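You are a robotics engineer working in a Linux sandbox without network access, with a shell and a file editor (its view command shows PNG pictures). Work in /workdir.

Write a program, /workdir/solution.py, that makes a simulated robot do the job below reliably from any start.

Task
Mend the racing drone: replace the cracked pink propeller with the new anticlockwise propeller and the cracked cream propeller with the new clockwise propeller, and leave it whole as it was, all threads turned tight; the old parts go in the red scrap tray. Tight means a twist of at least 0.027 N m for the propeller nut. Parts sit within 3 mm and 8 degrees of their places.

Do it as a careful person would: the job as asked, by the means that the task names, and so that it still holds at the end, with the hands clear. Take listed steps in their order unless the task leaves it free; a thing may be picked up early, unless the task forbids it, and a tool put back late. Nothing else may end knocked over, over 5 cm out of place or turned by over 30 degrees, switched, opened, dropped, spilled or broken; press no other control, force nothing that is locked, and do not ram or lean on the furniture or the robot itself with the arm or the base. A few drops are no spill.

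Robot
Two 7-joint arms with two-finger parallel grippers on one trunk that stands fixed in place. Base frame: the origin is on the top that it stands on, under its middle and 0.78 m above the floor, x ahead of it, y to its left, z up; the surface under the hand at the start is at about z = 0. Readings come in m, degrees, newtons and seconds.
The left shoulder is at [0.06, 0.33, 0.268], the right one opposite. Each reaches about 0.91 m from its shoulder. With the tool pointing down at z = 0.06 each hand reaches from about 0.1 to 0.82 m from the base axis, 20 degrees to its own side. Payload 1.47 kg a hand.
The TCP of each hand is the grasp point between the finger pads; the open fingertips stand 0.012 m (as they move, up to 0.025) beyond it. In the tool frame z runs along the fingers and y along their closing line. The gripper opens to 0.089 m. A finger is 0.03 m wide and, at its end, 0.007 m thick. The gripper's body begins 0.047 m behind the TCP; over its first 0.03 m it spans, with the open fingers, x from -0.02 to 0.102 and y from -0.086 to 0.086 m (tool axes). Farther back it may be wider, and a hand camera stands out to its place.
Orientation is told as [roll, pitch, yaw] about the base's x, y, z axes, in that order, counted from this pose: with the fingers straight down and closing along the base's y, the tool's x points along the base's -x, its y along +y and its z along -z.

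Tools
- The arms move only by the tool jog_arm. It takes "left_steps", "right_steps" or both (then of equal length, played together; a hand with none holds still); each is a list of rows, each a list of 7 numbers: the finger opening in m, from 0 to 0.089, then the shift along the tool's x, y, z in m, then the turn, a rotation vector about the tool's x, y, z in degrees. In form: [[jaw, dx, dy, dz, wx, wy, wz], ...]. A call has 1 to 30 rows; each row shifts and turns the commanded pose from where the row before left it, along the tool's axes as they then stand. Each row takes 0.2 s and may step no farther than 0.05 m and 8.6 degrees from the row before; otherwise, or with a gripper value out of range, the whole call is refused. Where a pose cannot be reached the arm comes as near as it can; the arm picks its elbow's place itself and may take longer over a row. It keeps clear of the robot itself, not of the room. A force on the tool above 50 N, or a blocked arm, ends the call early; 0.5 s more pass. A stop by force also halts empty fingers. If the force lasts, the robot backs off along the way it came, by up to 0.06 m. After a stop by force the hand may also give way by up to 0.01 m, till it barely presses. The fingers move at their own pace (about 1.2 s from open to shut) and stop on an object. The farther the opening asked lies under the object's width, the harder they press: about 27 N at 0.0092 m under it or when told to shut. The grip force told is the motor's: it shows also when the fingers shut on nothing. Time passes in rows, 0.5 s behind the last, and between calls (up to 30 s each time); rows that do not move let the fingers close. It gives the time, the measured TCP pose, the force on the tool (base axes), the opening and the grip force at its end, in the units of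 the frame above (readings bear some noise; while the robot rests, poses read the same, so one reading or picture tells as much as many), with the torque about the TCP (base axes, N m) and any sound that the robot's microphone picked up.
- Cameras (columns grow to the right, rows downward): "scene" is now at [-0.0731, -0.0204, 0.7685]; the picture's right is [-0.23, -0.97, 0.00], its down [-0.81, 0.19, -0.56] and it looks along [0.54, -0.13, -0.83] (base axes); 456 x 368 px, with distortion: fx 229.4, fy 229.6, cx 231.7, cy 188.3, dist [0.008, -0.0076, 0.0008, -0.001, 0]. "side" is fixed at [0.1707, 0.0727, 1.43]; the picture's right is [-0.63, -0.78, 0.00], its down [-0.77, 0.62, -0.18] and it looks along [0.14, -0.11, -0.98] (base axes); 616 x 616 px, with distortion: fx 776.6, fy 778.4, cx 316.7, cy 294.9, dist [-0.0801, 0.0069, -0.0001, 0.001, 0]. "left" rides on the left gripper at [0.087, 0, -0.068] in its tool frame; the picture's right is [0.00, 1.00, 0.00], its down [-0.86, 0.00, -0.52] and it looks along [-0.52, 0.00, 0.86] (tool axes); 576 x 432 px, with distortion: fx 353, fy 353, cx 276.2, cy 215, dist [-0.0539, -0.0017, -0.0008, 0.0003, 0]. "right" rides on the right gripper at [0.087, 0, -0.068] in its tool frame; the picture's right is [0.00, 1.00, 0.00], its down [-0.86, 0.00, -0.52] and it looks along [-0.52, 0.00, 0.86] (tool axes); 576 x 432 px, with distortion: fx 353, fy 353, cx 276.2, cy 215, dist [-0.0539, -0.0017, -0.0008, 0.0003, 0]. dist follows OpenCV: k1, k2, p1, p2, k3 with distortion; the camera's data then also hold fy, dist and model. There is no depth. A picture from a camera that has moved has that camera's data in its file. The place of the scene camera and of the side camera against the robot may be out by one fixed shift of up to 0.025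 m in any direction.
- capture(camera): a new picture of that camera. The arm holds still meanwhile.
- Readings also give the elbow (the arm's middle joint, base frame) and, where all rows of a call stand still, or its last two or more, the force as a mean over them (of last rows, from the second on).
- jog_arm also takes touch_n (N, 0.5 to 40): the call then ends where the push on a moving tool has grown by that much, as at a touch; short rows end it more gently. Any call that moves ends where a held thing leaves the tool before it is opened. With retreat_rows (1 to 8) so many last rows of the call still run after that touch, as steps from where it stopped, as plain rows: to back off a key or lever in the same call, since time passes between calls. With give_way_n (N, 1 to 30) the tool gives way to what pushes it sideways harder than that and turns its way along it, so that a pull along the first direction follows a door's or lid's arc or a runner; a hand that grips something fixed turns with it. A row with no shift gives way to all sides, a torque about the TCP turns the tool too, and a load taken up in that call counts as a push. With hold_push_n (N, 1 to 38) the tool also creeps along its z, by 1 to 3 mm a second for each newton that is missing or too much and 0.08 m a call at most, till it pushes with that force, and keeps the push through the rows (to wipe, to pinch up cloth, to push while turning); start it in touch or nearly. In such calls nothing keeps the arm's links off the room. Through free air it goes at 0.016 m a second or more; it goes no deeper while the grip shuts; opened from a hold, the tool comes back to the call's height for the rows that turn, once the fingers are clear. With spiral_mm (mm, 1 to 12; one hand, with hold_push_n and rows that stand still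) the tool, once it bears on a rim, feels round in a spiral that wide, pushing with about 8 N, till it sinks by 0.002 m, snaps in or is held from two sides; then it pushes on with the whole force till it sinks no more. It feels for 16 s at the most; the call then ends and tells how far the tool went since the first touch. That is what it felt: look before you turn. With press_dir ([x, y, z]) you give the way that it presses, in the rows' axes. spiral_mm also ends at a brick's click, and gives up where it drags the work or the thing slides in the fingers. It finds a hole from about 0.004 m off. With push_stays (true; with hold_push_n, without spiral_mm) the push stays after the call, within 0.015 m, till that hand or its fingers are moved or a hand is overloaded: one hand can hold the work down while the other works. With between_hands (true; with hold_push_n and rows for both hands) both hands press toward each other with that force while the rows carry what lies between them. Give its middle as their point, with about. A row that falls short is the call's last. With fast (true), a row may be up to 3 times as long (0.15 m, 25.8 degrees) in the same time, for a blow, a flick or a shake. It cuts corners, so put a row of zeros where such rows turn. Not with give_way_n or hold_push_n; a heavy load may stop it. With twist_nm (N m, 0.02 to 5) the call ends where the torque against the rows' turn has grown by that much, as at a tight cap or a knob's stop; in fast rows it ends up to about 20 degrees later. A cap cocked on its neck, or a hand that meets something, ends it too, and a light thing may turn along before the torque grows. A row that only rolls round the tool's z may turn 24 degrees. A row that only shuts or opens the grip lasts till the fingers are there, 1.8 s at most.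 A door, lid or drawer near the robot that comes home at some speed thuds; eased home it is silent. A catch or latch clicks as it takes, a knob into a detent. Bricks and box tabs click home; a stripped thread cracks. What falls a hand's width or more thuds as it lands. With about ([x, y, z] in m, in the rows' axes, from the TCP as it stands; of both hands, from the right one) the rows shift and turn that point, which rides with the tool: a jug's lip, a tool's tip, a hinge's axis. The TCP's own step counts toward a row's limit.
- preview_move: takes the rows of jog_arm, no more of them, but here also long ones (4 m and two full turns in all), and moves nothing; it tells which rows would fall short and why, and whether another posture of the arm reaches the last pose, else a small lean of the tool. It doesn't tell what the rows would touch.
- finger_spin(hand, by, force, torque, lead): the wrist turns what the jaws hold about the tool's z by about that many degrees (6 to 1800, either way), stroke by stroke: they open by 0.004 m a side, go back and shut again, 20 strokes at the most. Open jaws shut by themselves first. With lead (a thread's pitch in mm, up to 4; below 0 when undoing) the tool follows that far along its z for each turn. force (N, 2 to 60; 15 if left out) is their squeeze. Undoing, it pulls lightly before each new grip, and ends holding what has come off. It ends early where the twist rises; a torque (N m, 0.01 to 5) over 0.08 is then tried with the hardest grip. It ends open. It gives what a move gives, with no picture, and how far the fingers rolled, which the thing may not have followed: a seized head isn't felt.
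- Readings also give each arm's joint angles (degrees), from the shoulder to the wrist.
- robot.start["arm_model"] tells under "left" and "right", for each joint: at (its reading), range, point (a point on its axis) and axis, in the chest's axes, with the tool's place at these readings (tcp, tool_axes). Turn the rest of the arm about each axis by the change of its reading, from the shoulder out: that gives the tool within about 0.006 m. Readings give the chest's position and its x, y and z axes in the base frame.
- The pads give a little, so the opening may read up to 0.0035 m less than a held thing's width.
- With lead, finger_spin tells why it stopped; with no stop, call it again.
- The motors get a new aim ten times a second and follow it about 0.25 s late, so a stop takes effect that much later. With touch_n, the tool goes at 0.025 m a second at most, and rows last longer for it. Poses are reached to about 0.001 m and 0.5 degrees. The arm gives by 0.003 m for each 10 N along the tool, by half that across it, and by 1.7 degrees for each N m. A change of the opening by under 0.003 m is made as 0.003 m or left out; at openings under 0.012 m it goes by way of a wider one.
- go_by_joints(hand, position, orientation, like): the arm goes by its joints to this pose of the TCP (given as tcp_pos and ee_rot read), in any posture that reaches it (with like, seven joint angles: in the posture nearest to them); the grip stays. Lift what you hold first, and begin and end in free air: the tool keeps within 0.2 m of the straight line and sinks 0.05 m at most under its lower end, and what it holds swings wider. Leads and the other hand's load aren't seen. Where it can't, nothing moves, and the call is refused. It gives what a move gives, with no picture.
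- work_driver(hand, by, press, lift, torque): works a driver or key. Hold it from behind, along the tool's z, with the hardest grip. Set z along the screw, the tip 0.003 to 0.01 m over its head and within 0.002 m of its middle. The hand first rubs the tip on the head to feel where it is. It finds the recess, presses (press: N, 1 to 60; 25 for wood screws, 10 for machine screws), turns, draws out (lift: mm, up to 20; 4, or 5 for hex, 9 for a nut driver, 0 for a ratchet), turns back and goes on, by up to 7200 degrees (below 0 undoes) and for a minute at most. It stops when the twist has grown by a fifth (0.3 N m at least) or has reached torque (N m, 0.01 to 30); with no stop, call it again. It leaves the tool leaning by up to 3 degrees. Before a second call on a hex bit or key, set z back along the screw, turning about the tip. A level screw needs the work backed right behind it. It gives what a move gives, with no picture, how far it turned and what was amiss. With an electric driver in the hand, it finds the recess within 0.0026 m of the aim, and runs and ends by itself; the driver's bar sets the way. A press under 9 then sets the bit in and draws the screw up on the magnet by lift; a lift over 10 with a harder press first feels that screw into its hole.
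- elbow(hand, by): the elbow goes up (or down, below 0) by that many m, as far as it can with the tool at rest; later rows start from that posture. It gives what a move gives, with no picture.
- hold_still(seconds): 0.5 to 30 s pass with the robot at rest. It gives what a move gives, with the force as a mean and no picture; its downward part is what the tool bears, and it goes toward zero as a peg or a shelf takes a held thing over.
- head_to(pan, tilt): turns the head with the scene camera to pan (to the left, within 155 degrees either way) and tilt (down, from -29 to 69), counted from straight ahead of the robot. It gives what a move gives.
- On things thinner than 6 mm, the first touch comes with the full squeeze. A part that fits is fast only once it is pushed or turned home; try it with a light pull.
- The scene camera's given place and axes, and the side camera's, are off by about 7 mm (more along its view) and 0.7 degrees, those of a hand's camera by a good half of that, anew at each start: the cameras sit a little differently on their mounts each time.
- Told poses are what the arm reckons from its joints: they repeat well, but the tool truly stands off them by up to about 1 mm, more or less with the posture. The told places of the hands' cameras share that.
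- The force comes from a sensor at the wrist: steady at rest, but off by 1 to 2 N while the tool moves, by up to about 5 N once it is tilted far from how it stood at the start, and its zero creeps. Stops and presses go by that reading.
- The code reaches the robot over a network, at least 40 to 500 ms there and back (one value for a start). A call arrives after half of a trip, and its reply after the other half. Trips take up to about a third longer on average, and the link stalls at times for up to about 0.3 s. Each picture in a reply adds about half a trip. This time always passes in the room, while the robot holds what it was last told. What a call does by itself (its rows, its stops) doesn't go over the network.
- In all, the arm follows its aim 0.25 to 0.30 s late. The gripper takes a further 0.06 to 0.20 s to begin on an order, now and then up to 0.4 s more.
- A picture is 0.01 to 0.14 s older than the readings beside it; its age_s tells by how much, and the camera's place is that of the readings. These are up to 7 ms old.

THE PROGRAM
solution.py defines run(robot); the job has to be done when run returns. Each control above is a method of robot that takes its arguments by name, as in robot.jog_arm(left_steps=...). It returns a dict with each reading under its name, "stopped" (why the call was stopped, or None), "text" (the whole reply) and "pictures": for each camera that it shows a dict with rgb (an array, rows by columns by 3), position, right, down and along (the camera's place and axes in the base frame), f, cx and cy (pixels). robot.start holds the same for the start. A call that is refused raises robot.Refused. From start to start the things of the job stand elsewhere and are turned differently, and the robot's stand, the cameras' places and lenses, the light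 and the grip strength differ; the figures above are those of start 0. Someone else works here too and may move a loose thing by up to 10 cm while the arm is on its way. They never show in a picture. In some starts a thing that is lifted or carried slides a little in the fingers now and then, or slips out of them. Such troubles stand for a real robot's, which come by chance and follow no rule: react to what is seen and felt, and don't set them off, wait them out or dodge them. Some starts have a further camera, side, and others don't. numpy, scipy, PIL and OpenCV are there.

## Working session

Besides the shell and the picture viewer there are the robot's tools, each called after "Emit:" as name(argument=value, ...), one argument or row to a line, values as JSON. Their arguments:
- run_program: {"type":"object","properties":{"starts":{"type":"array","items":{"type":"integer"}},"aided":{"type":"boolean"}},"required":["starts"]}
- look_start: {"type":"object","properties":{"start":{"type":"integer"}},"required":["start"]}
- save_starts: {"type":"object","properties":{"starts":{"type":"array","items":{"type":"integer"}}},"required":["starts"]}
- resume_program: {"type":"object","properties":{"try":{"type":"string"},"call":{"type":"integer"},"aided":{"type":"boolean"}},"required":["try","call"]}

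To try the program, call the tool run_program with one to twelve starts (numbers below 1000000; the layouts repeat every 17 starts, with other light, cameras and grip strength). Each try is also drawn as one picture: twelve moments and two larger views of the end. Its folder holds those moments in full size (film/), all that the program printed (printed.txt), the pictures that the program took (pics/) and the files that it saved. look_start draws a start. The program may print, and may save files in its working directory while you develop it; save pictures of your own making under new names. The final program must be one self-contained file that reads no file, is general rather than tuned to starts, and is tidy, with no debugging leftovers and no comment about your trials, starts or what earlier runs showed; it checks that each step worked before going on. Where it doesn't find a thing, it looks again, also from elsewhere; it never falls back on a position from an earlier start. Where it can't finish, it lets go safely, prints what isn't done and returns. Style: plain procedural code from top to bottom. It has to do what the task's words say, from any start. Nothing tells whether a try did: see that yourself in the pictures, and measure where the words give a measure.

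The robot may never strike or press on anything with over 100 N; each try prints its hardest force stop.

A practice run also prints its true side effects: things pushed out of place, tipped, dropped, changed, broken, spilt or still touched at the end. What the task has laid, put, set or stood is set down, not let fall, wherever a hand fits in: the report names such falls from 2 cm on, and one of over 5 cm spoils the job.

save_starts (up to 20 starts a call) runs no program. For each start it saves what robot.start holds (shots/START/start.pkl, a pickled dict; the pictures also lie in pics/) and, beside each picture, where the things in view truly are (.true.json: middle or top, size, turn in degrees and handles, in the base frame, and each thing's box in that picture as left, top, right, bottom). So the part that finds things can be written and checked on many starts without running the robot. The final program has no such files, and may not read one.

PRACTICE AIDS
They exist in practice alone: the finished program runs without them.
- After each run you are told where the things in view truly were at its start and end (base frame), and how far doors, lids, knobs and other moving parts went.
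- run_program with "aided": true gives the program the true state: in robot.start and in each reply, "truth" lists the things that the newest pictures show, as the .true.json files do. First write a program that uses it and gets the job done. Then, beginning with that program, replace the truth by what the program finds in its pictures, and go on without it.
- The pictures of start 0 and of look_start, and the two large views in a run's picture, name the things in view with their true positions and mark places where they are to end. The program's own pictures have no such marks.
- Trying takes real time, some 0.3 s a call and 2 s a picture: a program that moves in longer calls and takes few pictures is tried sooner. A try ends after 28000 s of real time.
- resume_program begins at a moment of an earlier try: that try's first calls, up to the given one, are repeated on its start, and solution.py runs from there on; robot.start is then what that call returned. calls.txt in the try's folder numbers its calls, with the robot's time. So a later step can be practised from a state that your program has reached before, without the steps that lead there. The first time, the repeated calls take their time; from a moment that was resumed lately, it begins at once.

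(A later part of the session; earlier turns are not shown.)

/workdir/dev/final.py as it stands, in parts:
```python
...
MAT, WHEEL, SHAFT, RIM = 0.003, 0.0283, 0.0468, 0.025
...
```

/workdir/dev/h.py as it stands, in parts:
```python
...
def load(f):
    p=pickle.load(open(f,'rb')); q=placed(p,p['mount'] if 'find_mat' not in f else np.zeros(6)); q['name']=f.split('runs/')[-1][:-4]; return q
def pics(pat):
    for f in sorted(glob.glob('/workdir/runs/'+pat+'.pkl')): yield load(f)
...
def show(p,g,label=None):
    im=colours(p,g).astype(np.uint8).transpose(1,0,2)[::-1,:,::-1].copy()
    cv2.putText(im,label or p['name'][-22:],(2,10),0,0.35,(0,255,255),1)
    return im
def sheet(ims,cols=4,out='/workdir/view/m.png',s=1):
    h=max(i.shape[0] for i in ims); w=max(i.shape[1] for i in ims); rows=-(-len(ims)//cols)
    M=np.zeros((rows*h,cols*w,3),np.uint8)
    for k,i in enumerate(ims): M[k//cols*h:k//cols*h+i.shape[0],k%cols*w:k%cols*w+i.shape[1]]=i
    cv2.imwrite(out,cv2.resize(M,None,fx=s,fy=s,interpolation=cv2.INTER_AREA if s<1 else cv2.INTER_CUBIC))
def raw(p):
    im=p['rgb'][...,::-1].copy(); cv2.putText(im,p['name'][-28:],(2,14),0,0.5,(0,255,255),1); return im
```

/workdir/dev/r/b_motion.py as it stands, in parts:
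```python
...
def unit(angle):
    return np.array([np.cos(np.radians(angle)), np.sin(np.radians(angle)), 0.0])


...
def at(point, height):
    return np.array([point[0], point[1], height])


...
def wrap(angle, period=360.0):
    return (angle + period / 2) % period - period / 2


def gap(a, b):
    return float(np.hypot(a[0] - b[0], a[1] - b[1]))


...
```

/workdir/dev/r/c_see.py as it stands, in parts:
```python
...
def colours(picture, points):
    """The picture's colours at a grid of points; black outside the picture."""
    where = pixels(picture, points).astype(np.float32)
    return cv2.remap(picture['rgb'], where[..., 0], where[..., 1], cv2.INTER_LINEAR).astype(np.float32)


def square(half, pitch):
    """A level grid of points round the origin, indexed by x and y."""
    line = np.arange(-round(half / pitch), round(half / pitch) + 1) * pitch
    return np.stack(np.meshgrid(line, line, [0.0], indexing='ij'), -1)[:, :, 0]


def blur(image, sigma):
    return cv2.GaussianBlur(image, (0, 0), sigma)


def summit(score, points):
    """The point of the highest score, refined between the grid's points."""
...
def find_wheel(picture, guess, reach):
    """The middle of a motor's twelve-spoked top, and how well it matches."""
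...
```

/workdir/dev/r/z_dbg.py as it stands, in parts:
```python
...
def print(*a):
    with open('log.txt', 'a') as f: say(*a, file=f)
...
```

```bash
cd /workdir; for s in 119 120 122 123 124 126 127 132 134; do echo == $s; cut -c1-150 runs/046_start$s/log.txt | grep -v "see_motor True\|go_by_joints stopped\|right arm met" | grep -A8 "FOUND" | grep "FOUND\|crossing\|touch\|While\|let_go\|PINCHED" | sed -e 's/ t[0-9]* c/ c/' -e "s/'racing drone[^']*'//" -e 's/ T-*0.0[0-9]//' | head -44; done | head -190
```

```text
== 119
  FOUND ['[0.457, 0.071, 0.006] y-67.0 t11']
   crossing [0.4455, 0.0683, 0.0041] c46 [0.4155, -0.0283, 0.1964] h40 w0.0887 F[-0.2, 0.0, -0.7]
   touch True c49 [0.4844, 0.0907, 0.0242] h30 w0.0397 F[0.5, 0.3, 0.3]
   touch True c52 [0.4852, 0.0916, 0.039] h30 w0.0023 F[0.3, -1.7, 3.4] T0.11
While the right hand met something on its way
== let_go () c53 [0.4852, 0.0912, 0.0393] h31 w0.0023 F[0.3, -1.1, 1.2] T0.11
  FOUND ['[0.452, 0.073, 0.005] y-93.0 t7']
While the loose pink propeller is no longer where it was
== let_go () c61 [0.4164, 0.1129, 0.197] h51 w0.0241 F[0.3, -0.4, -0.7]
  FOUND ['[0.452, 0.073, 0.005] y-93.0 t7']
While the loose pink propeller is no longer where it was
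== let_go () c67 [0.4161, 0.1134, 0.1967] h51 w0.0241 F[0.4, 0.5, -0.2]
  FOUND ['[0.452, 0.073, 0.005] y-93.0 t7']
While the loose pink propeller is no longer where it was
== let_go () c73 [0.4163, 0.1132, 0.1971] h51 w0.0241 F[-0.2, 0.3, -0.3]
   crossing [0.5573, 0.1307, 0.0233] c80 [0.5821, 0.1307, 0.0769] h90 w0.0887 F[0.1, 0.4, 0.2]
   touch False c82 [0.5829, 0.1322, 0.0317] h90 w0.0887 F[0.3, -0.3, -0.4]
  FOUND ['[0.447, 0.105, 0.007] y-97.0 t11']
   crossing [0.4374, 0.0955, 0.0139] c97 [0.4087, -0.0023, 0.1967] h43 w0.0887 F[0.2, -0.2, -0.4]
   touch False c100 [0.4355, 0.1403, 0.0249] h93 w0.0400 F[0.3, -0.4, -0.4]
   touch True c102 [0.4352, 0.1406, 0.03] h93 w0.0087 F[1.6, -0.7, -2.5] T0.24
While the right hand met something on its way
== let_go () c103 [0.4353, 0.1424, 0.0321] h93 w0.0067 F[1.3, 2.7, 2.6]
  FOUND ['[0.455, 0.112, 0.004] y-85.0 t10']
   crossing [0.4449, 0.1026, 0.0021] c113 [0.4183, 0.0024, 0.1968] h43 w0.0241 F[0.1, 0.0, -0.4]
   touch True c116 [0.4129, 0.0714, 0.0345] h44 w0.0400 F[0.5, 0.1, 0.7]
While the propeller slipped out of the fingers
== let_go () c119 [0.4123, 0.0715, 0.066] h44 w0.0017 F[0.1, -0.1, -0.3]
  FOUND ['[0.434, 0.133, 0.004] y-66.0 t11']
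   crossing [0.4296, 0.1194, 0.0081] c129 [0.4001, 0.0193, 0.1964] h46 w0.0241 F[-0.1, -0.1, -0.1]
   touch False c132 [0.4744, 0.1225, 0.0251] h4 w0.0400 F[0.3, 0.1, -0.2]
   touch False c134 [0.4745, 0.1237, 0.0574] h4 w0.0020 F[-0.1, 0.2, 0.0]
  PINCHED ['[0.428, 0.123, 0.103] y-26.0 t69']
   touch True c140 [0.4796, -0.4138, 0.0413] h-87 w0.0020 F[-0.2, -0.2, 0.6]
  FOUND ['[0.361, -0.278, 0.012] y-176.0 t32']
   crossing [0.3564, -0.2664, -0.0053] c168 [0.3114, -0.3398, 0.1967] h-2 w0.0887 F[0.0, 0.3, -0.7]
   touch True c171 [0.339, -0.3082, 0.0269] h-113 w0.0403 F[-0.2, -0.2, 0.9]
   touch True c174 [0.3409, -0.3088, 0.0322] h-113 w0.0041 F[0.4, -1.9, 3.2] T-0.17
While the right hand met something on its way
== let_go () c175 [0.3412, -0.3088, 0.033] h-113 w0.0029 F[1.0, -2.0, 2.3] T-0.14
  FOUND ['[0.357, -0.275, 0.013] y-162.0 t33']
While the loose cream propeller is no longer where it was
== let_go () c183 [0.3092, -0.2173, 0.1966] h24 w0.0241 F[-0.1, -0.2, -0.6]
  FOUND ['[0.357, -0.275, 0.013] y-162.0 t33']
== 120
  FOUND ['[0.445, -0.097, 0.016] y-43.0 t22', ]
   crossing [0.4714, -0.1548, 0.0362] c46 [0.4343, -0.2361, 0.1968] h14 w0.0889 F[-0.4, 1.0, 0.3]
   touch False c49 [0.4885, -0.1131, 0.0375] h68 w0.0398 F[-0.3, 0.4, -0.3]
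   touch True c51 [0.4884, -0.1127, 0.0438] h68 w0.0113 F[1.8, 1.0, -0.4]
While the right hand met something on its way
== let_go () c52 [0.4883, -0.1128, 0.043] h68 w0.0113 F[0.7, 0.1, 0.2]
  FOUND ['[0.445, -0.096, 0.017] y-41.0 t25', '[0.333, -0.146, 0.037] y-90.0 t1', ]
   crossing [0.4733, -0.1555, 0.0421] c62 [0.4356, -0.2368, 0.1975] h14 w0.0238 F[-0.3, 1.0, 0.5]
   touch True c65 [0.4279, -0.1574, 0.0513] h-177 w0.0398 F[-0.2, 0.1, 0.0]
   touch True c68 [0.4287, -0.1578, 0.0569] h-177 w0.0121 F[-0.1, 0.7, -1.6]
While the right hand met something on its way
== let_go () c69 [0.4279, -0.1569, 0.053] h-177 w0.0121 F[-0.3, 0.4, -0.2]
  FOUND ['[0.447, -0.098, 0.008] y-43.0 t3', '[0.332, -0.145, 0.037] y-90.0 t1', ]
   crossing [0.4724, -0.1541, 0.0439] c79 [0.4354, -0.2347, 0.197] h14 w0.0246 F[0.0, 1.0, 0.8]
   touch True c82 [0.496, -0.1927, 0.0559] h-58 w0.0406 F[-0.5, -0.1, 0.6]
   touch True c85 [0.4957, -0.1927, 0.0585] h-58 w0.0125 F[-0.1, 0.6, -2.9]
While the right hand met something on its way
== let_go () c86 [0.4961, -0.1926, 0.0569] h-58 w0.0125 F[-0.5, -0.2, -0.3]
  FOUND ['[0.447, -0.098, 0.007] y-44.0 t0', '[0.332, -0.145, 0.038] y-90.0 t1', ]
   crossing [0.4728, -0.1543, 0.0425] c96 [0.4361, -0.2348, 0.197] h14 w0.0238 F[-0.1, 1.3, 0.3] T-0.10
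   touch False c99 [0.4936, -0.1139, 0.0431] h63 w0.0398 F[-0.4, 0.1, -0.4]
   touch True c101 [0.4943, -0.1135, 0.0534] h63 w0.0113 F[0.2, 0.2, -1.0]
While the fingers have caught something else with the propeller
== let_go () c102 [0.4934, -0.1139, 0.0465] h63 w0.0117 F[1.2, 1.2, -0.9]
   crossing [0.5844, 0.0313, 0.0235] c111 [0.6086, 0.0308, 0.0769] h87 w0.0889 F[-0.4, 0.2, -0.3]
  FOUND ['[0.464, -0.147, 0.04] y-101.0 t1', '[0.404, -0.323, 0.011] y-119.0 t28', ]
   crossing [0.3917, -0.3279, 0.0269] c128 [0.3548, -0.3897, 0.1973] h-11 w0.0889 F[-0.5, 1.5, 0.3] T-0.12
   touch False c131 [0.4199, -0.3631, 0.0288] h-52 w0.0398 F[-0.3, 0.3, 0.0]
   touch False c133 [0.4223, -0.3638, 0.0607] h-52 w0.0023 F[-0.2, 0.0, -0.4]
  PINCHED ['[0.464, -0.146, 0.04] y-102.0 t1', '[0.399, -0.329, 0.115] y-82.0 t71', ]
   touch False c139 [0.4802, -0.5147, 0.0392] h-88 w0.0023 F[-0.5, 0.2, -0.1]
   touch True c140 [0.4802, -0.5147, 0.0349] h-88 w0.0023 F[-0.3, 0.3, 0.1]
  FOUND ['[0.464, -0.146, 0.04] y-102.0 t1', '[0.449, 0.025, 0.004] y-111.0 t0']
   crossing [0.4386, 0.0187, 0.0073] c164 [0.408, -0.0758, 0.1971] h36 w0.0889 F[-0.2, 0.9, 0.5]
   touch False c167 [0.4472, 0.0627, 0.0247] h79 w0.0402 F[-0.6, 0.1, 0.0]
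   touch True c169 [0.4469, 0.0645, 0.0364] h79 w0.0023 F[-1.1, 1.6, 2.2]
While the right hand met something on its way
== let_go () c170 [0.4472, 0.0632, 0.0367] h79 w0.0023 F[-0.3, 1.0, 1.0]
  FOUND ['[0.464, -0.146, 0.04] y-102.0 t1', '[0.458, 0.027, 0.004] y-87.0 t0']
   crossing [0.4485, 0.0198, -0.0047] c180 [0.4188, -0.076, 0.1965] h35 w0.0242 F[-0.4, 0.9, 0.9]
   touch False c183 [0.4159, -0.0111, 0.0252] h44 w0.0402 F[-0.4, 0.3, -0.1]
   touch True c185 [0.4168, -0.0117, 0.0324] h44 w0.0043 F[-7.0, -4.1, 12.0]
While the right hand met something on its way
== let_go () c186 [0.4169, -0.0111, 0.0346] h44 w0.0027 F[-0.5, -1.2, 3.1]
== 122
  FOUND ['[0.374, -0.034, 0.007] y-55.0 t0']
   crossing [0.2837, -0.109, 0.0353] c46 [0.2486, -0.2023, 0.1985] h34 w0.0888 F[-0.4, 0.4, 0.0]
   touch False c49 [0.2902, -0.0645, 0.0361] h81 w0.0400 F[0.3, -0.1, 0.5]
   touch True c51 [0.2908, -0.0647, 0.0423] h81 w0.0115 F[-0.2, 0.2, -1.0]
While the fingers have caught something else with the propeller
== let_go () c52 [0.2905, -0.0642, 0.04] h81 w0.0115 F[-0.4, 1.1, -0.4]
  FOUND ['[0.374, -0.034, 0.007] y-55.0 t0']
   crossing [0.3692, -0.0454, 0.0064] c62 [0.3396, -0.1387, 0.1967] h34 w0.0239 F[-0.1, 0.4, 0.3]
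   touch True c65 [0.3574, -0.0889, 0.0623] h-106 w0.0400 F[-0.1, 0.2, 1.1]
While the fingers do not get hold of the propeller
== let_go () c67 [0.3575, -0.0889, 0.0632] h-106 w0.0000 F[0.0, -0.4, 0.5]
  FOUND ['[0.374, -0.034, 0.007] y-55.0 t0']
   crossing [0.3692, -0.0454, 0.0067] c77 [0.3393, -0.1379, 0.1969] h34 w0.0239 F[-0.3, 0.4, 0.1]
   touch True c80 [0.4133, -0.0337, 0.062] h15 w0.0400 F[0.3, -0.4, 1.5]
While the fingers do not get hold of the propeller
== let_go () c82 [0.4132, -0.0338, 0.0631] h15 w0.0000 F[0.4, -0.4, 0.4]
  FOUND ['[0.374, -0.034, 0.007] y-55.0 t0']
   crossing [0.3693, -0.0457, 0.0081] c92 [0.3399, -0.1381, 0.1968] h35 w0.0239 F[-0.1, 0.5, 0.7]
   touch True c95 [0.3372, -0.0141, 0.0297] h135 w0.0400 F[0.1, 0.1, 1.5]
While the propeller slipped out of the fingers
== let_go () c98 [0.3376, -0.0141, 0.0614] h135 w0.0012 F[-0.4, 0.5, 0.9]
   crossing [0.4922, 0.2281, 0.0259] c107 [0.5166, 0.2264, 0.076] h84 w0.0888 F[0.1, 0.1, 0.5]
  FOUND ['[0.371, -0.152, 0.018] y-119.0 t15', ]
   crossing [0.4184, -0.1046, 0.0374] c124 [0.3831, -0.1881, 0.1969] h24 w0.0888 F[-0.9, 0.5, 0.0]
   touch False c127 [0.4343, -0.0628, 0.0399] h69 w0.0405 F[0.3, 0.4, 0.4]
   touch True c129 [0.435, -0.0631, 0.0479] h70 w0.0113 F[1.2, -0.1, -0.2]
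While the fingers have caught something else with the propeller
== let_go () c130 [0.4337, -0.0628, 0.0413] h70 w0.0115 F[1.5, 0.7, -0.3]
  FOUND ['[0.37, -0.152, 0.018] y-120.0 t15', ]
   crossing [0.4167, -0.1069, 0.047] c140 [0.3831, -0.1882, 0.1967] h24 w0.0239 F[-0.3, 0.2, 0.1]
   touch False c143 [0.3719, -0.1106, 0.0494] h-175 w0.0400 F[0.3, 0.2, 0.5]
   touch True c145 [0.372, -0.1101, 0.0589] h-175 w0.0115 F[0.7, 1.4, -0.5]
While the fingers have caught something else with the propeller
== let_go () c146 [0.3717, -0.1105, 0.0507] h-175 w0.0115 F[1.1, 1.9, -0.4]
  FOUND ['[0.369, -0.154, 0.018] y-121.0 t15', ]
   crossing [0.4183, -0.1048, 0.0346] c156 [0.3832, -0.1886, 0.1966] h24 w0.0239 F[-0.1, 0.4, 0.3]
   touch True c159 [0.4444, -0.1419, 0.0516] h-55 w0.0400 F[0.6, 0.4, 1.0]
   touch True c162 [0.444, -0.1415, 0.0525] h-55 w0.0124 F[-0.2, 0.5, 0.3]
While the right hand met something on its way
== let_go () c163 [0.4441, -0.1414, 0.0524] h-55 w0.0124 F[-0.2, -0.2, 0.6]
  FOUND ['[0.369, -0.154, 0.018] y-122.0 t15', ]
   crossing [0.4159, -0.1072, 0.0442] c173 [0.3825, -0.189, 0.197] h24 w0.0237 F[-0.8, 0.0, 0.4]
   touch False c176 [0.435, -0.0662, 0.0466] h65 w0.0396 F[-0.1, 0.2, 0.7]
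   touch True c178 [0.4356, -0.0658, 0.0571] h65 w0.0120 F[1.9, 1.3, 0.1]
== 123
  FOUND ['[0.388, 0.124, 0.015] y-105.0 t21']
   crossing [0.3783, 0.1296, 0.0186] c73 [0.3555, 0.028, 0.1969] h50 w0.0888 F[-0.2, 0.6, -0.6]
   touch True c76 [0.3587, 0.17, 0.0321] h116 w0.0391 F[-0.5, -0.3, 0.5]
While the fingers do not get hold of the propeller
== let_go () c78 [0.3586, 0.17, 0.033] h116 w0.0000 F[-0.2, -0.1, -0.1]
  FOUND ['[0.388, 0.124, 0.015] y-105.0 t21']
   crossing [0.3777, 0.1329, 0.005] c88 [0.3549, 0.0283, 0.1971] h51 w0.0240 F[-0.3, 0.5, -0.2]
   touch False c91 [0.3527, 0.0959, 0.0261] h56 w0.0401 F[-0.4, 0.2, 1.1]
   touch True c93 [0.3516, 0.0958, 0.0353] h56 w0.0024 F[-1.3, -1.4, 3.6]
While the right hand met something on its way
== let_go () c94 [0.3521, 0.0959, 0.0354] h55 w0.0029 F[-0.9, -0.6, 1.1]
  FOUND ['[0.386, 0.114, 0.016] y-118.0 t23']
   crossing [0.3789, 0.125, 0.0058] c104 [0.3511, 0.0235, 0.1967] h51 w0.0240 F[-0.4, 0.4, -0.2]
   touch True c107 [0.4219, 0.1112, 0.0518] h-18 w0.0401 F[-0.2, -0.3, 1.0]
While the fingers do not get hold of the propeller
== let_go () c109 [0.4217, 0.1115, 0.0536] h-18 w0.0000 F[-0.3, -0.4, 1.2]
  FOUND ['[0.376, 0.11, 0.013] y-114.0 t18']
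   crossing [0.3646, 0.1187, 0.0076] c119 [0.3413, 0.017, 0.1966] h51 w0.0240 F[-0.5, 0.8, -0.3]
   touch True c122 [0.3523, 0.1624, 0.0322] h106 w0.0401 F[-0.9, -0.1, 0.5]
While the fingers do not get hold of the propeller
== let_go () c124 [0.3524, 0.1623, 0.0332] h105 w0.0000 F[-0.7, -0.1, 0.2]
== 124
  FOUND ['[0.471, 0.197, 0.005] y-125.0 t4']
   crossing [0.4594, 0.1941, 0.0034] c46 [0.4342, 0.0926, 0.1975] h48 w0.0887 F[0.1, 0.6, 0.2]
   touch True c49 [0.4783, 0.2354, 0.0416] h66 w0.0395 F[0.4, 0.2, 1.1]
While the fingers do not get hold of the propeller
== let_go () c51 [0.4782, 0.2354, 0.0423] h66 w0.0000 F[0.1, 0.4, 0.2]
  FOUND ['[0.471, 0.197, 0.005] y-125.0 t4']
   crossing [0.4593, 0.1939, 0.0033] c61 [0.4342, 0.0927, 0.1967] h48 w0.0239 F[0.2, 0.6, 0.1]
   touch True c64 [0.4147, 0.1894, 0.0422] h-174 w0.0401 F[0.1, -0.2, 1.1]
While the fingers do not get hold of the propeller
== let_go () c66 [0.4147, 0.1893, 0.0429] h-174 w0.0000 F[0.3, 0.2, 0.2]
  FOUND ['[0.471, 0.197, 0.005] y-125.0 t4']
   crossing [0.4593, 0.1933, 0.0062] c76 [0.434, 0.093, 0.1975] h48 w0.0239 F[0.2, 0.8, -0.1]
   touch True c79 [0.4858, 0.1567, 0.0322] h-55 w0.0401 F[0.1, 0.1, 1.3]
While the fingers do not get hold of the propeller
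== let_go () c81 [0.4855, 0.1566, 0.0328] h-55 w0.0000 F[0.0, 0.5, 0.2]
  FOUND ['[0.471, 0.197, 0.005] y-125.0 t4']
   crossing [0.4592, 0.1934, 0.0053] c91 [0.4341, 0.0929, 0.1972] h49 w0.0239 F[0.4, 0.7, -0.2]
   touch True c94 [0.4773, 0.235, 0.032] h66 w0.0401 F[0.5, 0.0, 0.5]
While the fingers do not get hold of the propeller
== let_go () c96 [0.4782, 0.2351, 0.0343] h66 w0.0000 F[0.1, 0.5, 2.5]
   crossing [0.5022, 0.2788, 0.0249] c105 [0.5091, 0.2545, 0.0759] h18 w0.0887 F[0.4, 0.2, 0.1]
  FOUND ['[0.474, 0.155, 0.007] y-64.0 t8']
   crossing [0.4623, 0.1533, 0.0055] c122 [0.4348, 0.0539, 0.1972] h46 w0.0887 F[0.5, 0.5, -0.4]
   touch True c125 [0.4995, 0.1786, 0.0321] h35 w0.0395 F[0.2, 0.5, 0.4]
While the propeller slipped out of the fingers
== let_go () c128 [0.4993, 0.1784, 0.0658] h35 w0.0011 F[0.0, 0.1, -0.2]
  FOUND ['[0.464, 0.159, 0.007] y-87.0 t7']
While the loose pink propeller is no longer where it was
== let_go () c136 [0.4312, 0.1996, 0.1973] h55 w0.0239 F[0.4, 0.5, 0.0]
  FOUND ['[0.464, 0.159, 0.007] y-87.0 t7']
While the loose pink propeller is no longer where it was
== let_go () c142 [0.4318, 0.1992, 0.1969] h55 w0.0239 F[-0.1, 0.5, 0.0]
```

View /workdir/runs/046_start124/film.png

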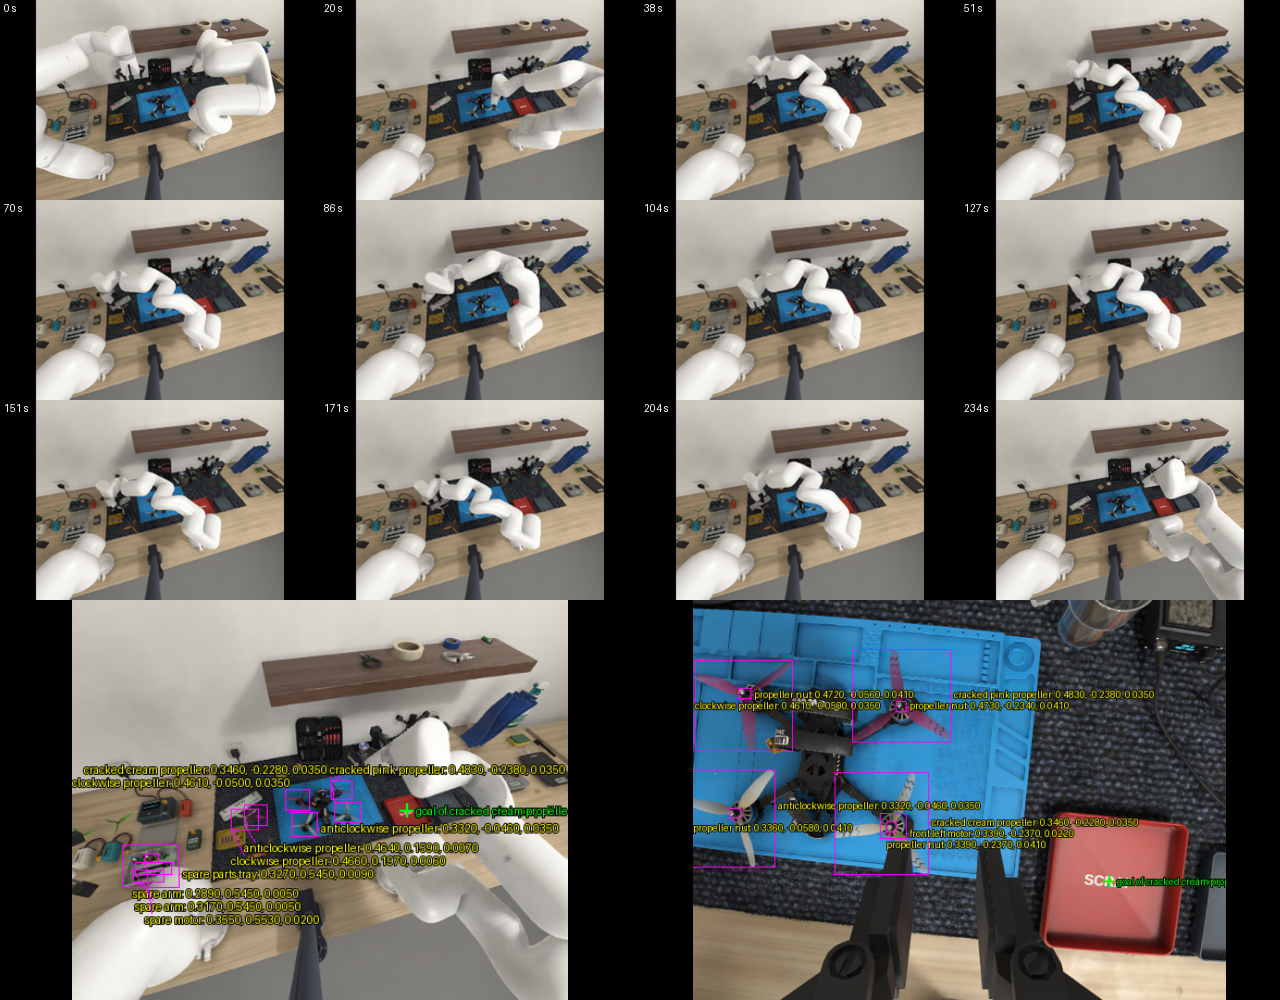

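```bash
cd /workdir; cat > /tmp/v.py <<'E'
exec(open('/workdir/dev/h.py').read())
ims=[]
for s,n in ((119,0),(120,0),(122,0),(123,0),(124,0),(134,0)):
    ps=[p for p in pics('046_start%d/*_pinch_prop'%s)]
    ims.append(raw(ps[n]))
sheet(ims,3,s=0.9)
E
python /tmp/v.py
```

```text
(no output)
```

View /workdir/view/m.png

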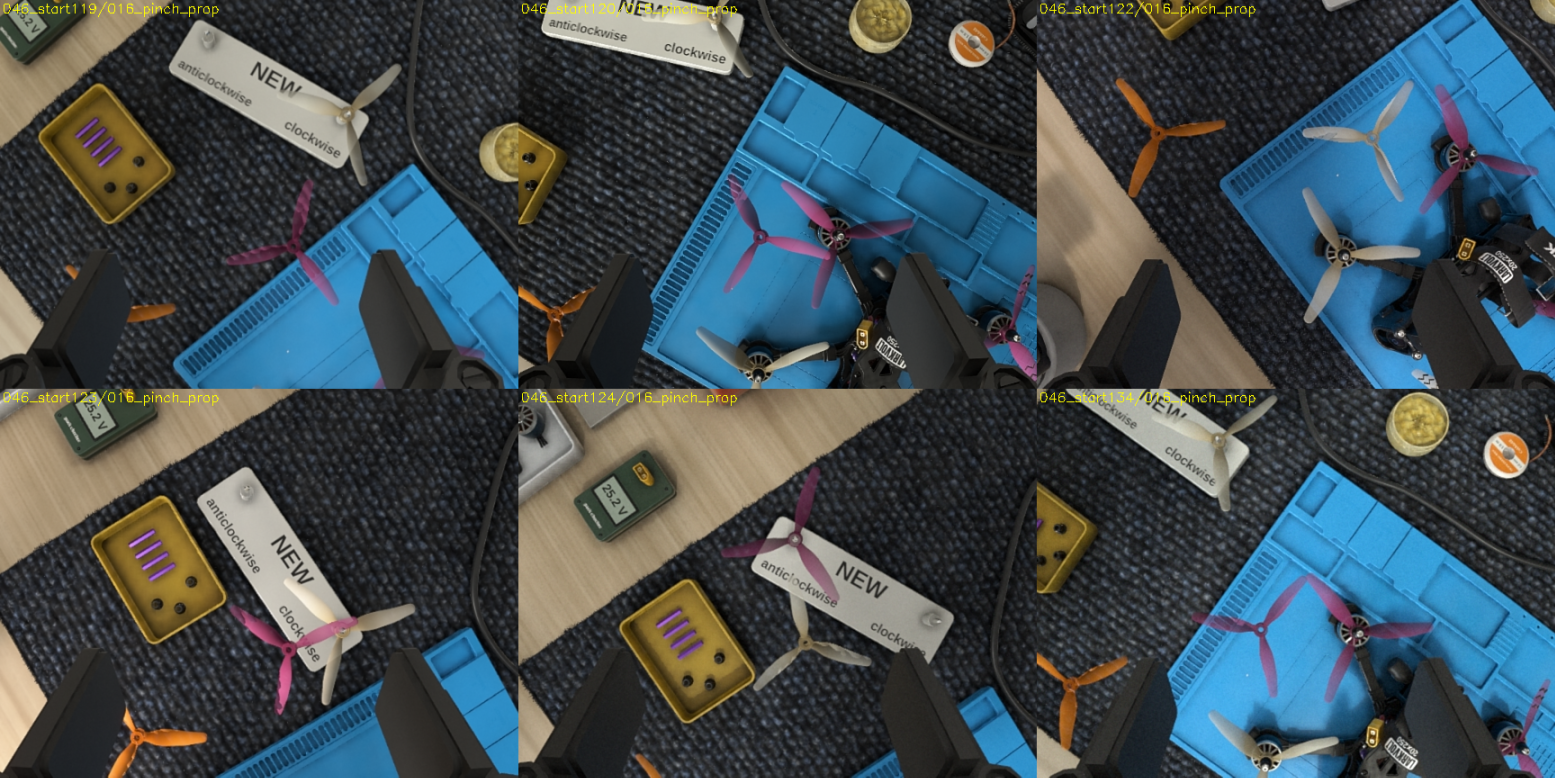

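```bash
cd /workdir; grep -H "left the tool\|slipped" runs/0[0-4]*/log.txt runs/0[0-4]*/printed.txt 2>/dev/null | grep -v "^runs/046" | cut -c1-190 | head -40; ls runs | sed 's/_.*//' | sort | uniq -c | awk '{printf "%s:%s ",$2,$1}'
```

```text
runs/036_start129/log.txt:  !! t215.5 jog_arm [0.4025, -0.2909, 0.1279] 0.0703 stopped in row 20 (right hand): the held thing left the tool; the commanded pose is now the measured one []
runs/036_start129/log.txt:carried t216 [0.4025, -0.2909, 0.1279] h122 F [-0.6, 0.2, -0.4] T 0.0 w 0.0703 L [0.3, 0.0, 0.1] [18.8, -14.9, -13.2, 149.8, -2.3, 45.8, -113.9] stopped in row 20 (
runs/039_start123/log.txt:    !! t917 c324 [0.3839, -0.3606, 0.0292] h-59 w0.0703 F[-0.1, 0.9, 0.7] T0.01 jog_arm stopped in row 5 (right hand): the held thing left the tool; the commanded p
runs/039_start123/log.txt:While scrapping the cracked cream propeller: the propeller slipped out of the fingers.
runs/039_start123/log.txt:    !! t950 c344 [0.3793, -0.3617, 0.0301] h-58 w0.0720 F[0.2, 1.2, 0.7] T0.00 jog_arm stopped in row 5 (right hand): the held thing left the tool; the commanded po
runs/039_start123/log.txt:While scrapping the cracked cream propeller: the propeller slipped out of the fingers.
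runs/040_start9/log.txt:    !! t238 c91 [0.2979, -0.5548, 0.0706] h-0 w0.0698 F[0.2, 0.5, 0.0] T0.00 jog_arm stopped in row 16 (right hand): the held thing left the tool; the commanded pose 
runs/040_start9/log.txt:While scrapping the cracked pink propeller: the propeller slipped out of the fingers.
runs/008_start0/printed.txt:12 t 101.8 r [0.3393, -0.237, 0.0728] [0.2, -0.1, -162.8] F [-0.3, -0.2, 0.3] T [0.03, -0.04, 0.0] w 0.0039 g 0.1  stopped in row 13 (right hand): the held thing 
runs/017_start0/printed.txt:11 [0.338, -0.2384, 0.0708] 158.8 [0.0, 0.2, 0.0] -0.01 0.0039 stopped in row 12 (right hand): the held thing left the tool; the comm 
runs/030_start0/printed.txt:undo 0 t56 [0.474, -0.2328, 0.071] h-23 F [-0.3, 0.1, 0.8] T -0.01 w 0.0039 L [0.7, 0.5, 1.3]  stopped in row 12 (right hand): the held thing left the tool; the c
runs/030_start0/printed.txt:undo 4 t75 [0.4747, -0.2324, 0.0714] h-75 F [-0.6, 0.1, 0.4] T 0.0 w 0.0039 L [0.7, 0.3, 1.0]  stopped in row 10 (right hand): the held thing left the tool; the c
runs/030_start0/printed.txt:undo 8 t92 [0.4734, -0.2333, 0.0706] h243 F [0.0, 0.0, -0.1] T 0.0 w 0.0039 L [0.7, 0.1, 1.1]  stopped in row 10 (right hand): the held thing left the tool; the c
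runs/030_start0/printed.txt:undo 12 t110 [0.4737, -0.2335, 0.0712] h-81 F [-0.2, -0.2, 0.5] T 0.0 w 0.0039 L [0.7, 0.3, 1.1]  stopped in row 13 (right hand): the held thing left the tool; th
002:1 003:1 004:1 005:1 006:1 007:1 008:1 009:1 010:1 011:1 012:1 013:1 014:1 015:1 016:1 017:1 018:1 019:1 020:1 021:1 022:1 023:1 024:3 025:1 026:1 027:1 028:1 029:1 030:1 031:1 032:1 033:1 034:1 035:4 036:10 037:1 038:4 039:2 040:12 041:1 042:1 043:1 044:1 045:1 046:10 
```

```bash
cd /workdir; cat > /tmp/v.py <<'E'
exec(open('/workdir/dev/h.py').read())
for p in pics('046_start121/*_calibrate'):
    n=p['now']; print(p['name'], find_wheel(p,n['cream'],0.025), [(t['name'],t['centre']) for t in p['truth'] if 'front left' in t['name']])
import json
for f in sorted(glob.glob('/workdir/runs/040_*')):
    print(f[-9:], [round(find_wheel(p,p['now']['cream'],0.025)[1],2) for p in pics(f.split('/')[-1]+'/*_calibrate')])
ims=[raw(p) for p in pics('046_start121/*_calibrate')]
sheet(ims,3,s=0.8)
E
python /tmp/v.py
```

```text
046_start121/003_calibrate (array([ 0.3402, -0.2357,  0.0283]), 0.3083314597606659) [('front left motor', [0.339, -0.237, 0.022])]
046_start121/004_calibrate (array([ 0.3416, -0.2373,  0.0283]), 0.22962108254432678) [('front left motor', [0.339, -0.237, 0.022])]
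_start113 [0.4, 0.33, 0.36, 0.36, 0.33, 0.43, 0.44, 0.46]
_start122 [0.44, 0.37, 0.52, 0.37, 0.36, 0.48, 0.48, 0.5]
_start123 [0.39, 0.29, 0.34, 0.31, 0.31, 0.39, 0.39, 0.43]
_start125 [0.46, 0.35, 0.46, 0.36, 0.37, 0.46, 0.48, 0.51]
_start127 [0.45, 0.36, 0.37, 0.4, 0.38, 0.53, 0.5, 0.49]
_start129 [0.44, 0.34, 0.42, 0.38, 0.34, 0.47, 0.45, 0.5]
_start131 [0.48, 0.37, 0.5, 0.4, 0.39, 0.48, 0.5, 0.53]
_start132 [0.4, 0.33, 0.42, 0.37, 0.35, 0.48, 0.42, 0.48]
_start134 [0.41, 0.36, 0.47, 0.38, 0.37, 0.46, 0.46, 0.5]
0_start14 [0.46, 0.33, 0.42, 0.37, 0.34, 0.47, 0.45, 0.51]
0_start16 [0.46, 0.28, 0.4, 0.31, 0.27, 0.39, 0.35, 0.47]
40_start9 [0.34, 0.29, 0.37, 0.34, 0.28, 0.43, 0.44, 0.41]
```

```bash
cd /workdir; cat > /tmp/v.py <<'E'
exec(open('/workdir/dev/h.py').read())
ims=[]
for r in ('046_start121','040_start16'):
  for p in list(pics(r+'/*_calibrate'))[:2]:
    g=at(p['now']['cream'],WHEEL)+square(0.04,0.0002)
    ims.append(show(p,g))
  ims.append(cv2.resize(raw(p),(534,401)))
sheet(ims,3,s=1)
E
python /tmp/v.py
```

```text
(no output)
```

View /workdir/view/m.png

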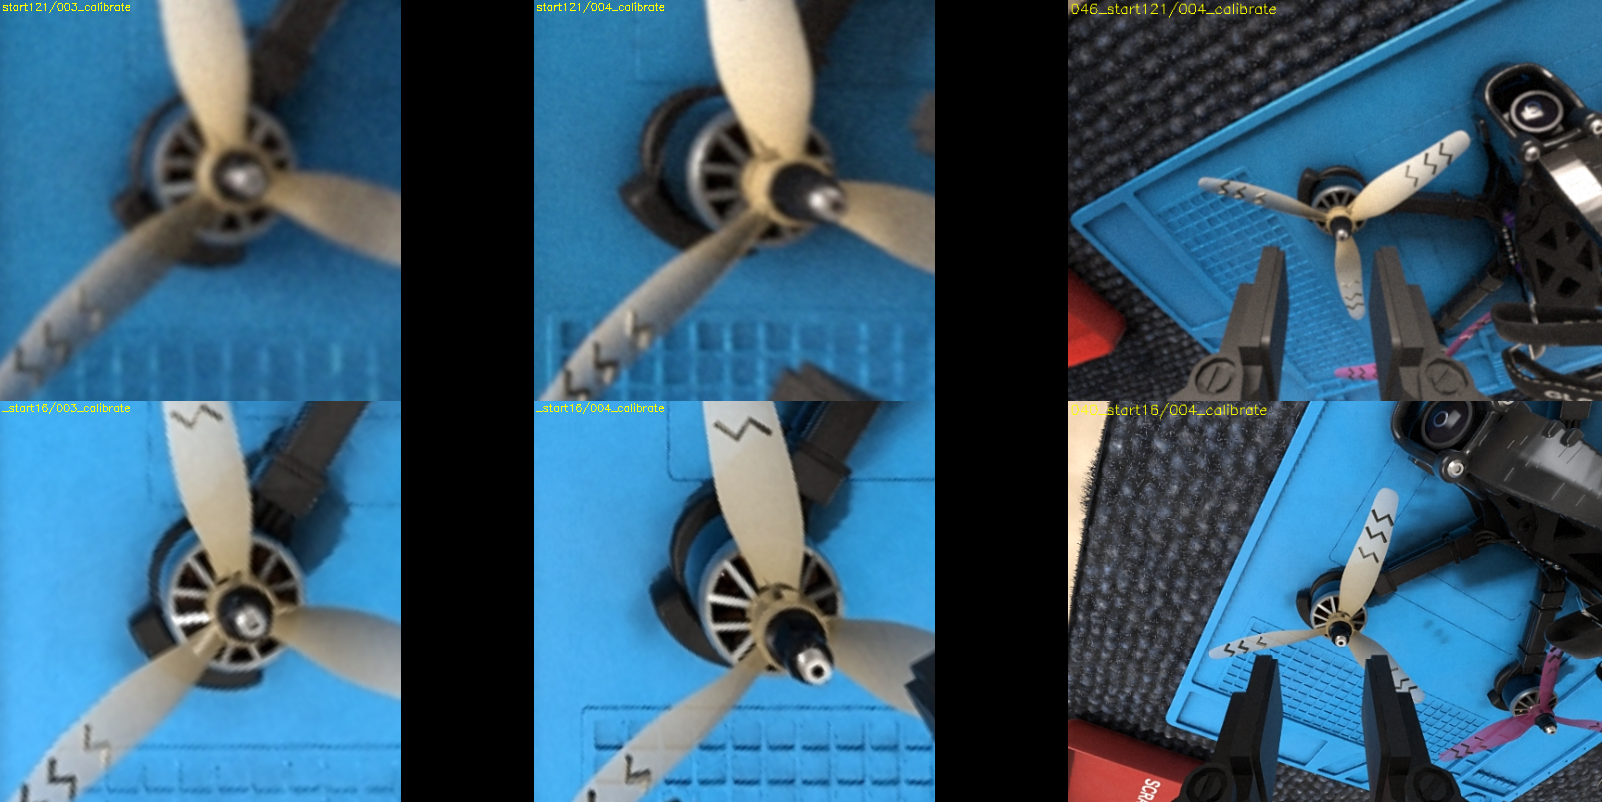

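```bash
cd /workdir; nproc; cat > /tmp/v.py <<'E'
exec(open('/workdir/dev/h.py').read())
import multiprocessing as mp
cv2.setNumThreads(1)
def job(f):
    p=load(f); n=p['now']; out=[]
    if 'pink' not in n: return out
    for kind,w in (('pink','rear left'),('cream','front left')):
        t=[t for t in p['truth'] or [] if w+' motor' in t['name']] or [t for t in p['truth'] or [] if 'centre' in t and 'nut' in t['name'] and gap(t['centre'],n[kind])<0.01]
        if not t: continue
        c=np.array(t[0]['centre'])
        if gap(p['reading']['right_tcp_pos'],c)>0.06: continue
        pl,sc=find_wheel(p,c,0.015)
        rng=np.random.default_rng(1)
        fs=[find_wheel(p,c+rng.uniform(0.025,0.06)*unit(rng.uniform(0,360)),0.015)[1] for _ in range(3)]
        out.append((p['name'],gap(pl,c),sc,max(fs)))
    return out
fs=[f for r in ('040_*','046_start121') for w in ('calibrate','visit','pull_prop','thread_prop','start_nut') for f in glob.glob('/workdir/runs/%s/*_%s.pkl'%(r,w))]
with mp.Pool(6) as P: R=sum(P.map(job,fs),[])
pickle.dump(R,open('/tmp/R.pkl','wb'))
import collections
D=collections.defaultdict(list)
for r in R: D[r[0].split('_',2)[-1]].append(r[1:])
for k,v in D.items():
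    v=np.array(v); print(k,len(v),'err',np.percentile(v[:,0],[50,95,100]),'true',np.percentile(v[:,1],[0,2,10,50]),'false',np.percentile(v[:,2],[50,90,98,100]))
print(sorted(R,key=lambda r:r[2])[:12])
E
time python /tmp/v.py
```

```text
2
calibrate 62 err [0.0034 0.0068 0.0075] true [0.2299 0.2719 0.3029 0.3694] false [0.1881 0.2042 0.2143 0.2168]
visit 278 err [0.0013 0.0019 0.0029] true [0.3267 0.3369 0.3638 0.4154] false [0.1866 0.2175 0.2507 0.2825]
pull_prop 22 err [0.0013 0.002  0.002 ] true [0.3497 0.37   0.4162 0.4486] false [0.1888 0.2086 0.211  0.2125]
thread_prop 26 err [0.0012 0.0019 0.0022] true [0.3111 0.3826 0.4699 0.5293] false [0.1761 0.2014 0.222  0.2322]
start_nut 42 err [0.0014 0.0028 0.0164] true [0.1702 0.1843 0.2034 0.326 ] false [0.1761 0.2013 0.2105 0.2156]
[('040_start131/059_start_nut', 0.0010297075123992718, 0.17023234069347382, 0.17584657669067383), ('040_start129/058_start_nut', 0.0005540176699106609, 0.18738770484924316, 0.16549409925937653), ('040_start122/057_start_nut', 0.0013340050508086271, 0.19157232344150543, 0.17469476163387299), ('040_start132/058_start_nut', 0.0023179434071714565, 0.19206279516220093, 0.17898966372013092), ('040_start122/033_start_nut', 0.002026392361649583, 0.20336592197418213, 0.15460368990898132), ('040_start127/034_start_nut', 0.0018137581083324627, 0.20388013124465942, 0.15373148024082184), ('040_start16/035_start_nut', 0.003163044232548351, 0.20679646730422974, 0.1671021431684494), ('040_start123/063_start_nut', 0.0016970385245147575, 0.20690369606018066, 0.18090835213661194), ('040_start123/038_start_nut', 0.0028143135124409913, 0.21212245523929596, 0.16657070815563202), ('040_start132/034_start_nut', 0.002560972097702804, 0.21514125168323517, 0.17074541747570038), ('040_start134/058_start_nut', 0.01642770324584463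, 0.21570700407028198, 0.1731850653886795), ('040_start129/033_start_nut', 0.0007843291154669171, 0.2168806493282318, 0.17161600291728973)]
real	0m19.015s
user	0m34.822s
sys	0m2.453s
```

```bash
cd /workdir; cat > /tmp/v.py <<'E'
exec(open('/workdir/dev/h.py').read())
import multiprocessing as mp
cv2.setNumThreads(1)
def fw(picture, guess, reach, v):
    pitch, size = 0.0003, 50
    points = at(guess, WHEEL) + square(reach + size * pitch, pitch)
    c=colours(picture, points)
    grey = np.log(blur(c.min(-1) if v.get('ch','min')=='min' else c[...,0] if v['ch']=='r' else c[...,:2].mean(-1), v.get('b0',0.8)) + 12)
    grey -= blur(grey, v.get('hp',4))
    grey /= np.sqrt(blur(grey ** 2, v.get('nb',8)) + v.get('eps',0.01))
    x, y, _ = np.moveaxis(square(size * pitch, pitch), -1, 0)
    radius, angle = np.hypot(x, y), np.degrees(np.arctan2(y, x))
    view=picture['eye']-at(guess,WHEEL); far=-view[:2]/view[2]
    hid=np.min([np.hypot(x-h*far[0],y-h*far[1]) for h in (0.002,0.006,0.010)],0)>v.get('hid',0)
    best = -1
    for turn in range(0, 30, 3):
        spokes = np.abs(radius * np.radians(wrap(angle - turn, 30))) < v.get('sw',0.0007)
        shape = blur(((spokes | (radius > 0.0122)) & (radius < 0.0134)).astype(np.float32), v.get('bs',1.2))
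        shape = (shape - blur(shape, v.get('hp',4))) * (radius > 0.007)*hid
        best = np.maximum(best, cv2.matchTemplate(grey, shape.astype(np.float32), cv2.TM_CCORR_NORMED))
    return summit(best, points[size:-size, size:-size]), float(best.max())
V=[{},dict(hid=0.007),dict(hid=0.007,b0=1.3),dict(hid=0.007,b0=1.3,eps=0.003),dict(hid=0.007,b0=1.3,bs=1.6),dict(hid=0.007,b0=1.3,hp=3),dict(hid=0.007,b0=1.3,ch='r'),dict(hid=0.007,b0=1.3,ch='rg'),dict(hid=0.007,b0=1.3,nb=5),dict(hid=0.007,b0=1.3,hp=2.2,eps=0.003),dict(hid=0.007,b0=1.3,eps=0.03)]
def job(f):
    p=load(f); n=p['now']; out=[]
    if 'pink' not in n: return out
    for kind,w in (('pink','rear left'),('cream','front left')):
        t=[t for t in p['truth'] or [] if w+' motor' in t['name']] or [t for t in p['truth'] or [] if 'centre' in t and 'nut' in t['name'] and gap(t['centre'],n[kind])<0.01]
        if not t: continue
        c=np.array(t[0]['centre'])
        if gap(p['reading']['right_tcp_pos'],c)>0.06: continue
        rng=np.random.default_rng(1)
        q=dict(p,rgb=np.clip(blur(p['rgb'].astype(np.float32),0.9)*0.65+rng.normal(0,3.5,p['rgb'].shape),0,255).astype(np.uint8))
        fl=[c+rng.uniform(0.025,0.06)*unit(rng.uniform(0,360)) for _ in range(2)]
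        out.append((p['name'],[[fw(p,c,0.009,v)[1],fw(q,c,0.009,v)[1],fw(p,fl[0],0.015,v)[1],fw(q,fl[1],0.015,v)[1]] for v in V]))
    return out
fs=[f for r in ('040_*','046_start121') for w in ('calibrate','visit') for f in glob.glob('/workdir/runs/%s/*_%s.pkl'%(r,w))]
with mp.Pool(2) as P: R=sum(P.map(job,fs),[])
A=np.array([r[1] for r in R]); i121=[i for i,r in enumerate(R) if '121' in r[0]]
for k,v in enumerate(V):
    a=A[:,k]; print(v,'true',np.percentile(a[:,0],[0,5,50]).round(3),'degr',np.percentile(a[:,1],[0,5,50]).round(3),'false',np.percentile(a[:,2:],[50,95,99,100]).round(3),a[i121,0].round(3))
E
time python /tmp/v.py
```

```text
{} true [0.23  0.334 0.408] degr [0.218 0.331 0.404] false [0.151 0.183 0.196 0.229] [0.308 0.23 ]
{'hid': 0.007} true [0.26  0.377 0.439] degr [0.245 0.374 0.434] false [0.152 0.183 0.199 0.219] [0.322 0.26 ]
{'hid': 0.007, 'b0': 1.3} true [0.257 0.377 0.44 ] degr [0.245 0.375 0.436] false [0.16  0.192 0.205 0.232] [0.324 0.257]
{'hid': 0.007, 'b0': 1.3, 'eps': 0.003} true [0.251 0.368 0.427] degr [0.238 0.364 0.419] false [0.158 0.19  0.2   0.222] [0.316 0.251]
{'hid': 0.007, 'b0': 1.3, 'bs': 1.6} true [0.279 0.401 0.466] degr [0.265 0.401 0.465] false [0.167 0.204 0.215 0.245] [0.358 0.279]
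{'hid': 0.007, 'b0': 1.3, 'hp': 3} true [0.233 0.336 0.412] degr [0.226 0.339 0.407] false [0.15  0.181 0.196 0.22 ] [0.274 0.233]
{'hid': 0.007, 'b0': 1.3, 'ch': 'r'} true [0.241 0.351 0.413] degr [0.228 0.34  0.403] false [0.155 0.187 0.201 0.207] [0.297 0.241]
{'hid': 0.007, 'b0': 1.3, 'ch': 'rg'} true [0.236 0.344 0.414] degr [0.226 0.338 0.409] false [0.157 0.19  0.2   0.209] [0.304 0.236]
{'hid': 0.007, 'b0': 1.3, 'nb': 5} true [0.245 0.373 0.436] degr [0.236 0.366 0.432] false [0.159 0.192 0.202 0.229] [0.317 0.245]
{'hid': 0.007, 'b0': 1.3, 'hp': 2.2, 'eps': 0.003} true [0.192 0.281 0.366] degr [0.19  0.285 0.355] false [0.139 0.168 0.186 0.199] [0.21  0.192]
{'hid': 0.007, 'b0': 1.3, 'eps': 0.03} true [0.268 0.388 0.457] degr [0.254 0.389 0.451] false [0.161 0.195 0.206 0.24 ] [0.334 0.268]
real	2m37.371s
user	5m5.489s
sys	0m1.227s
```

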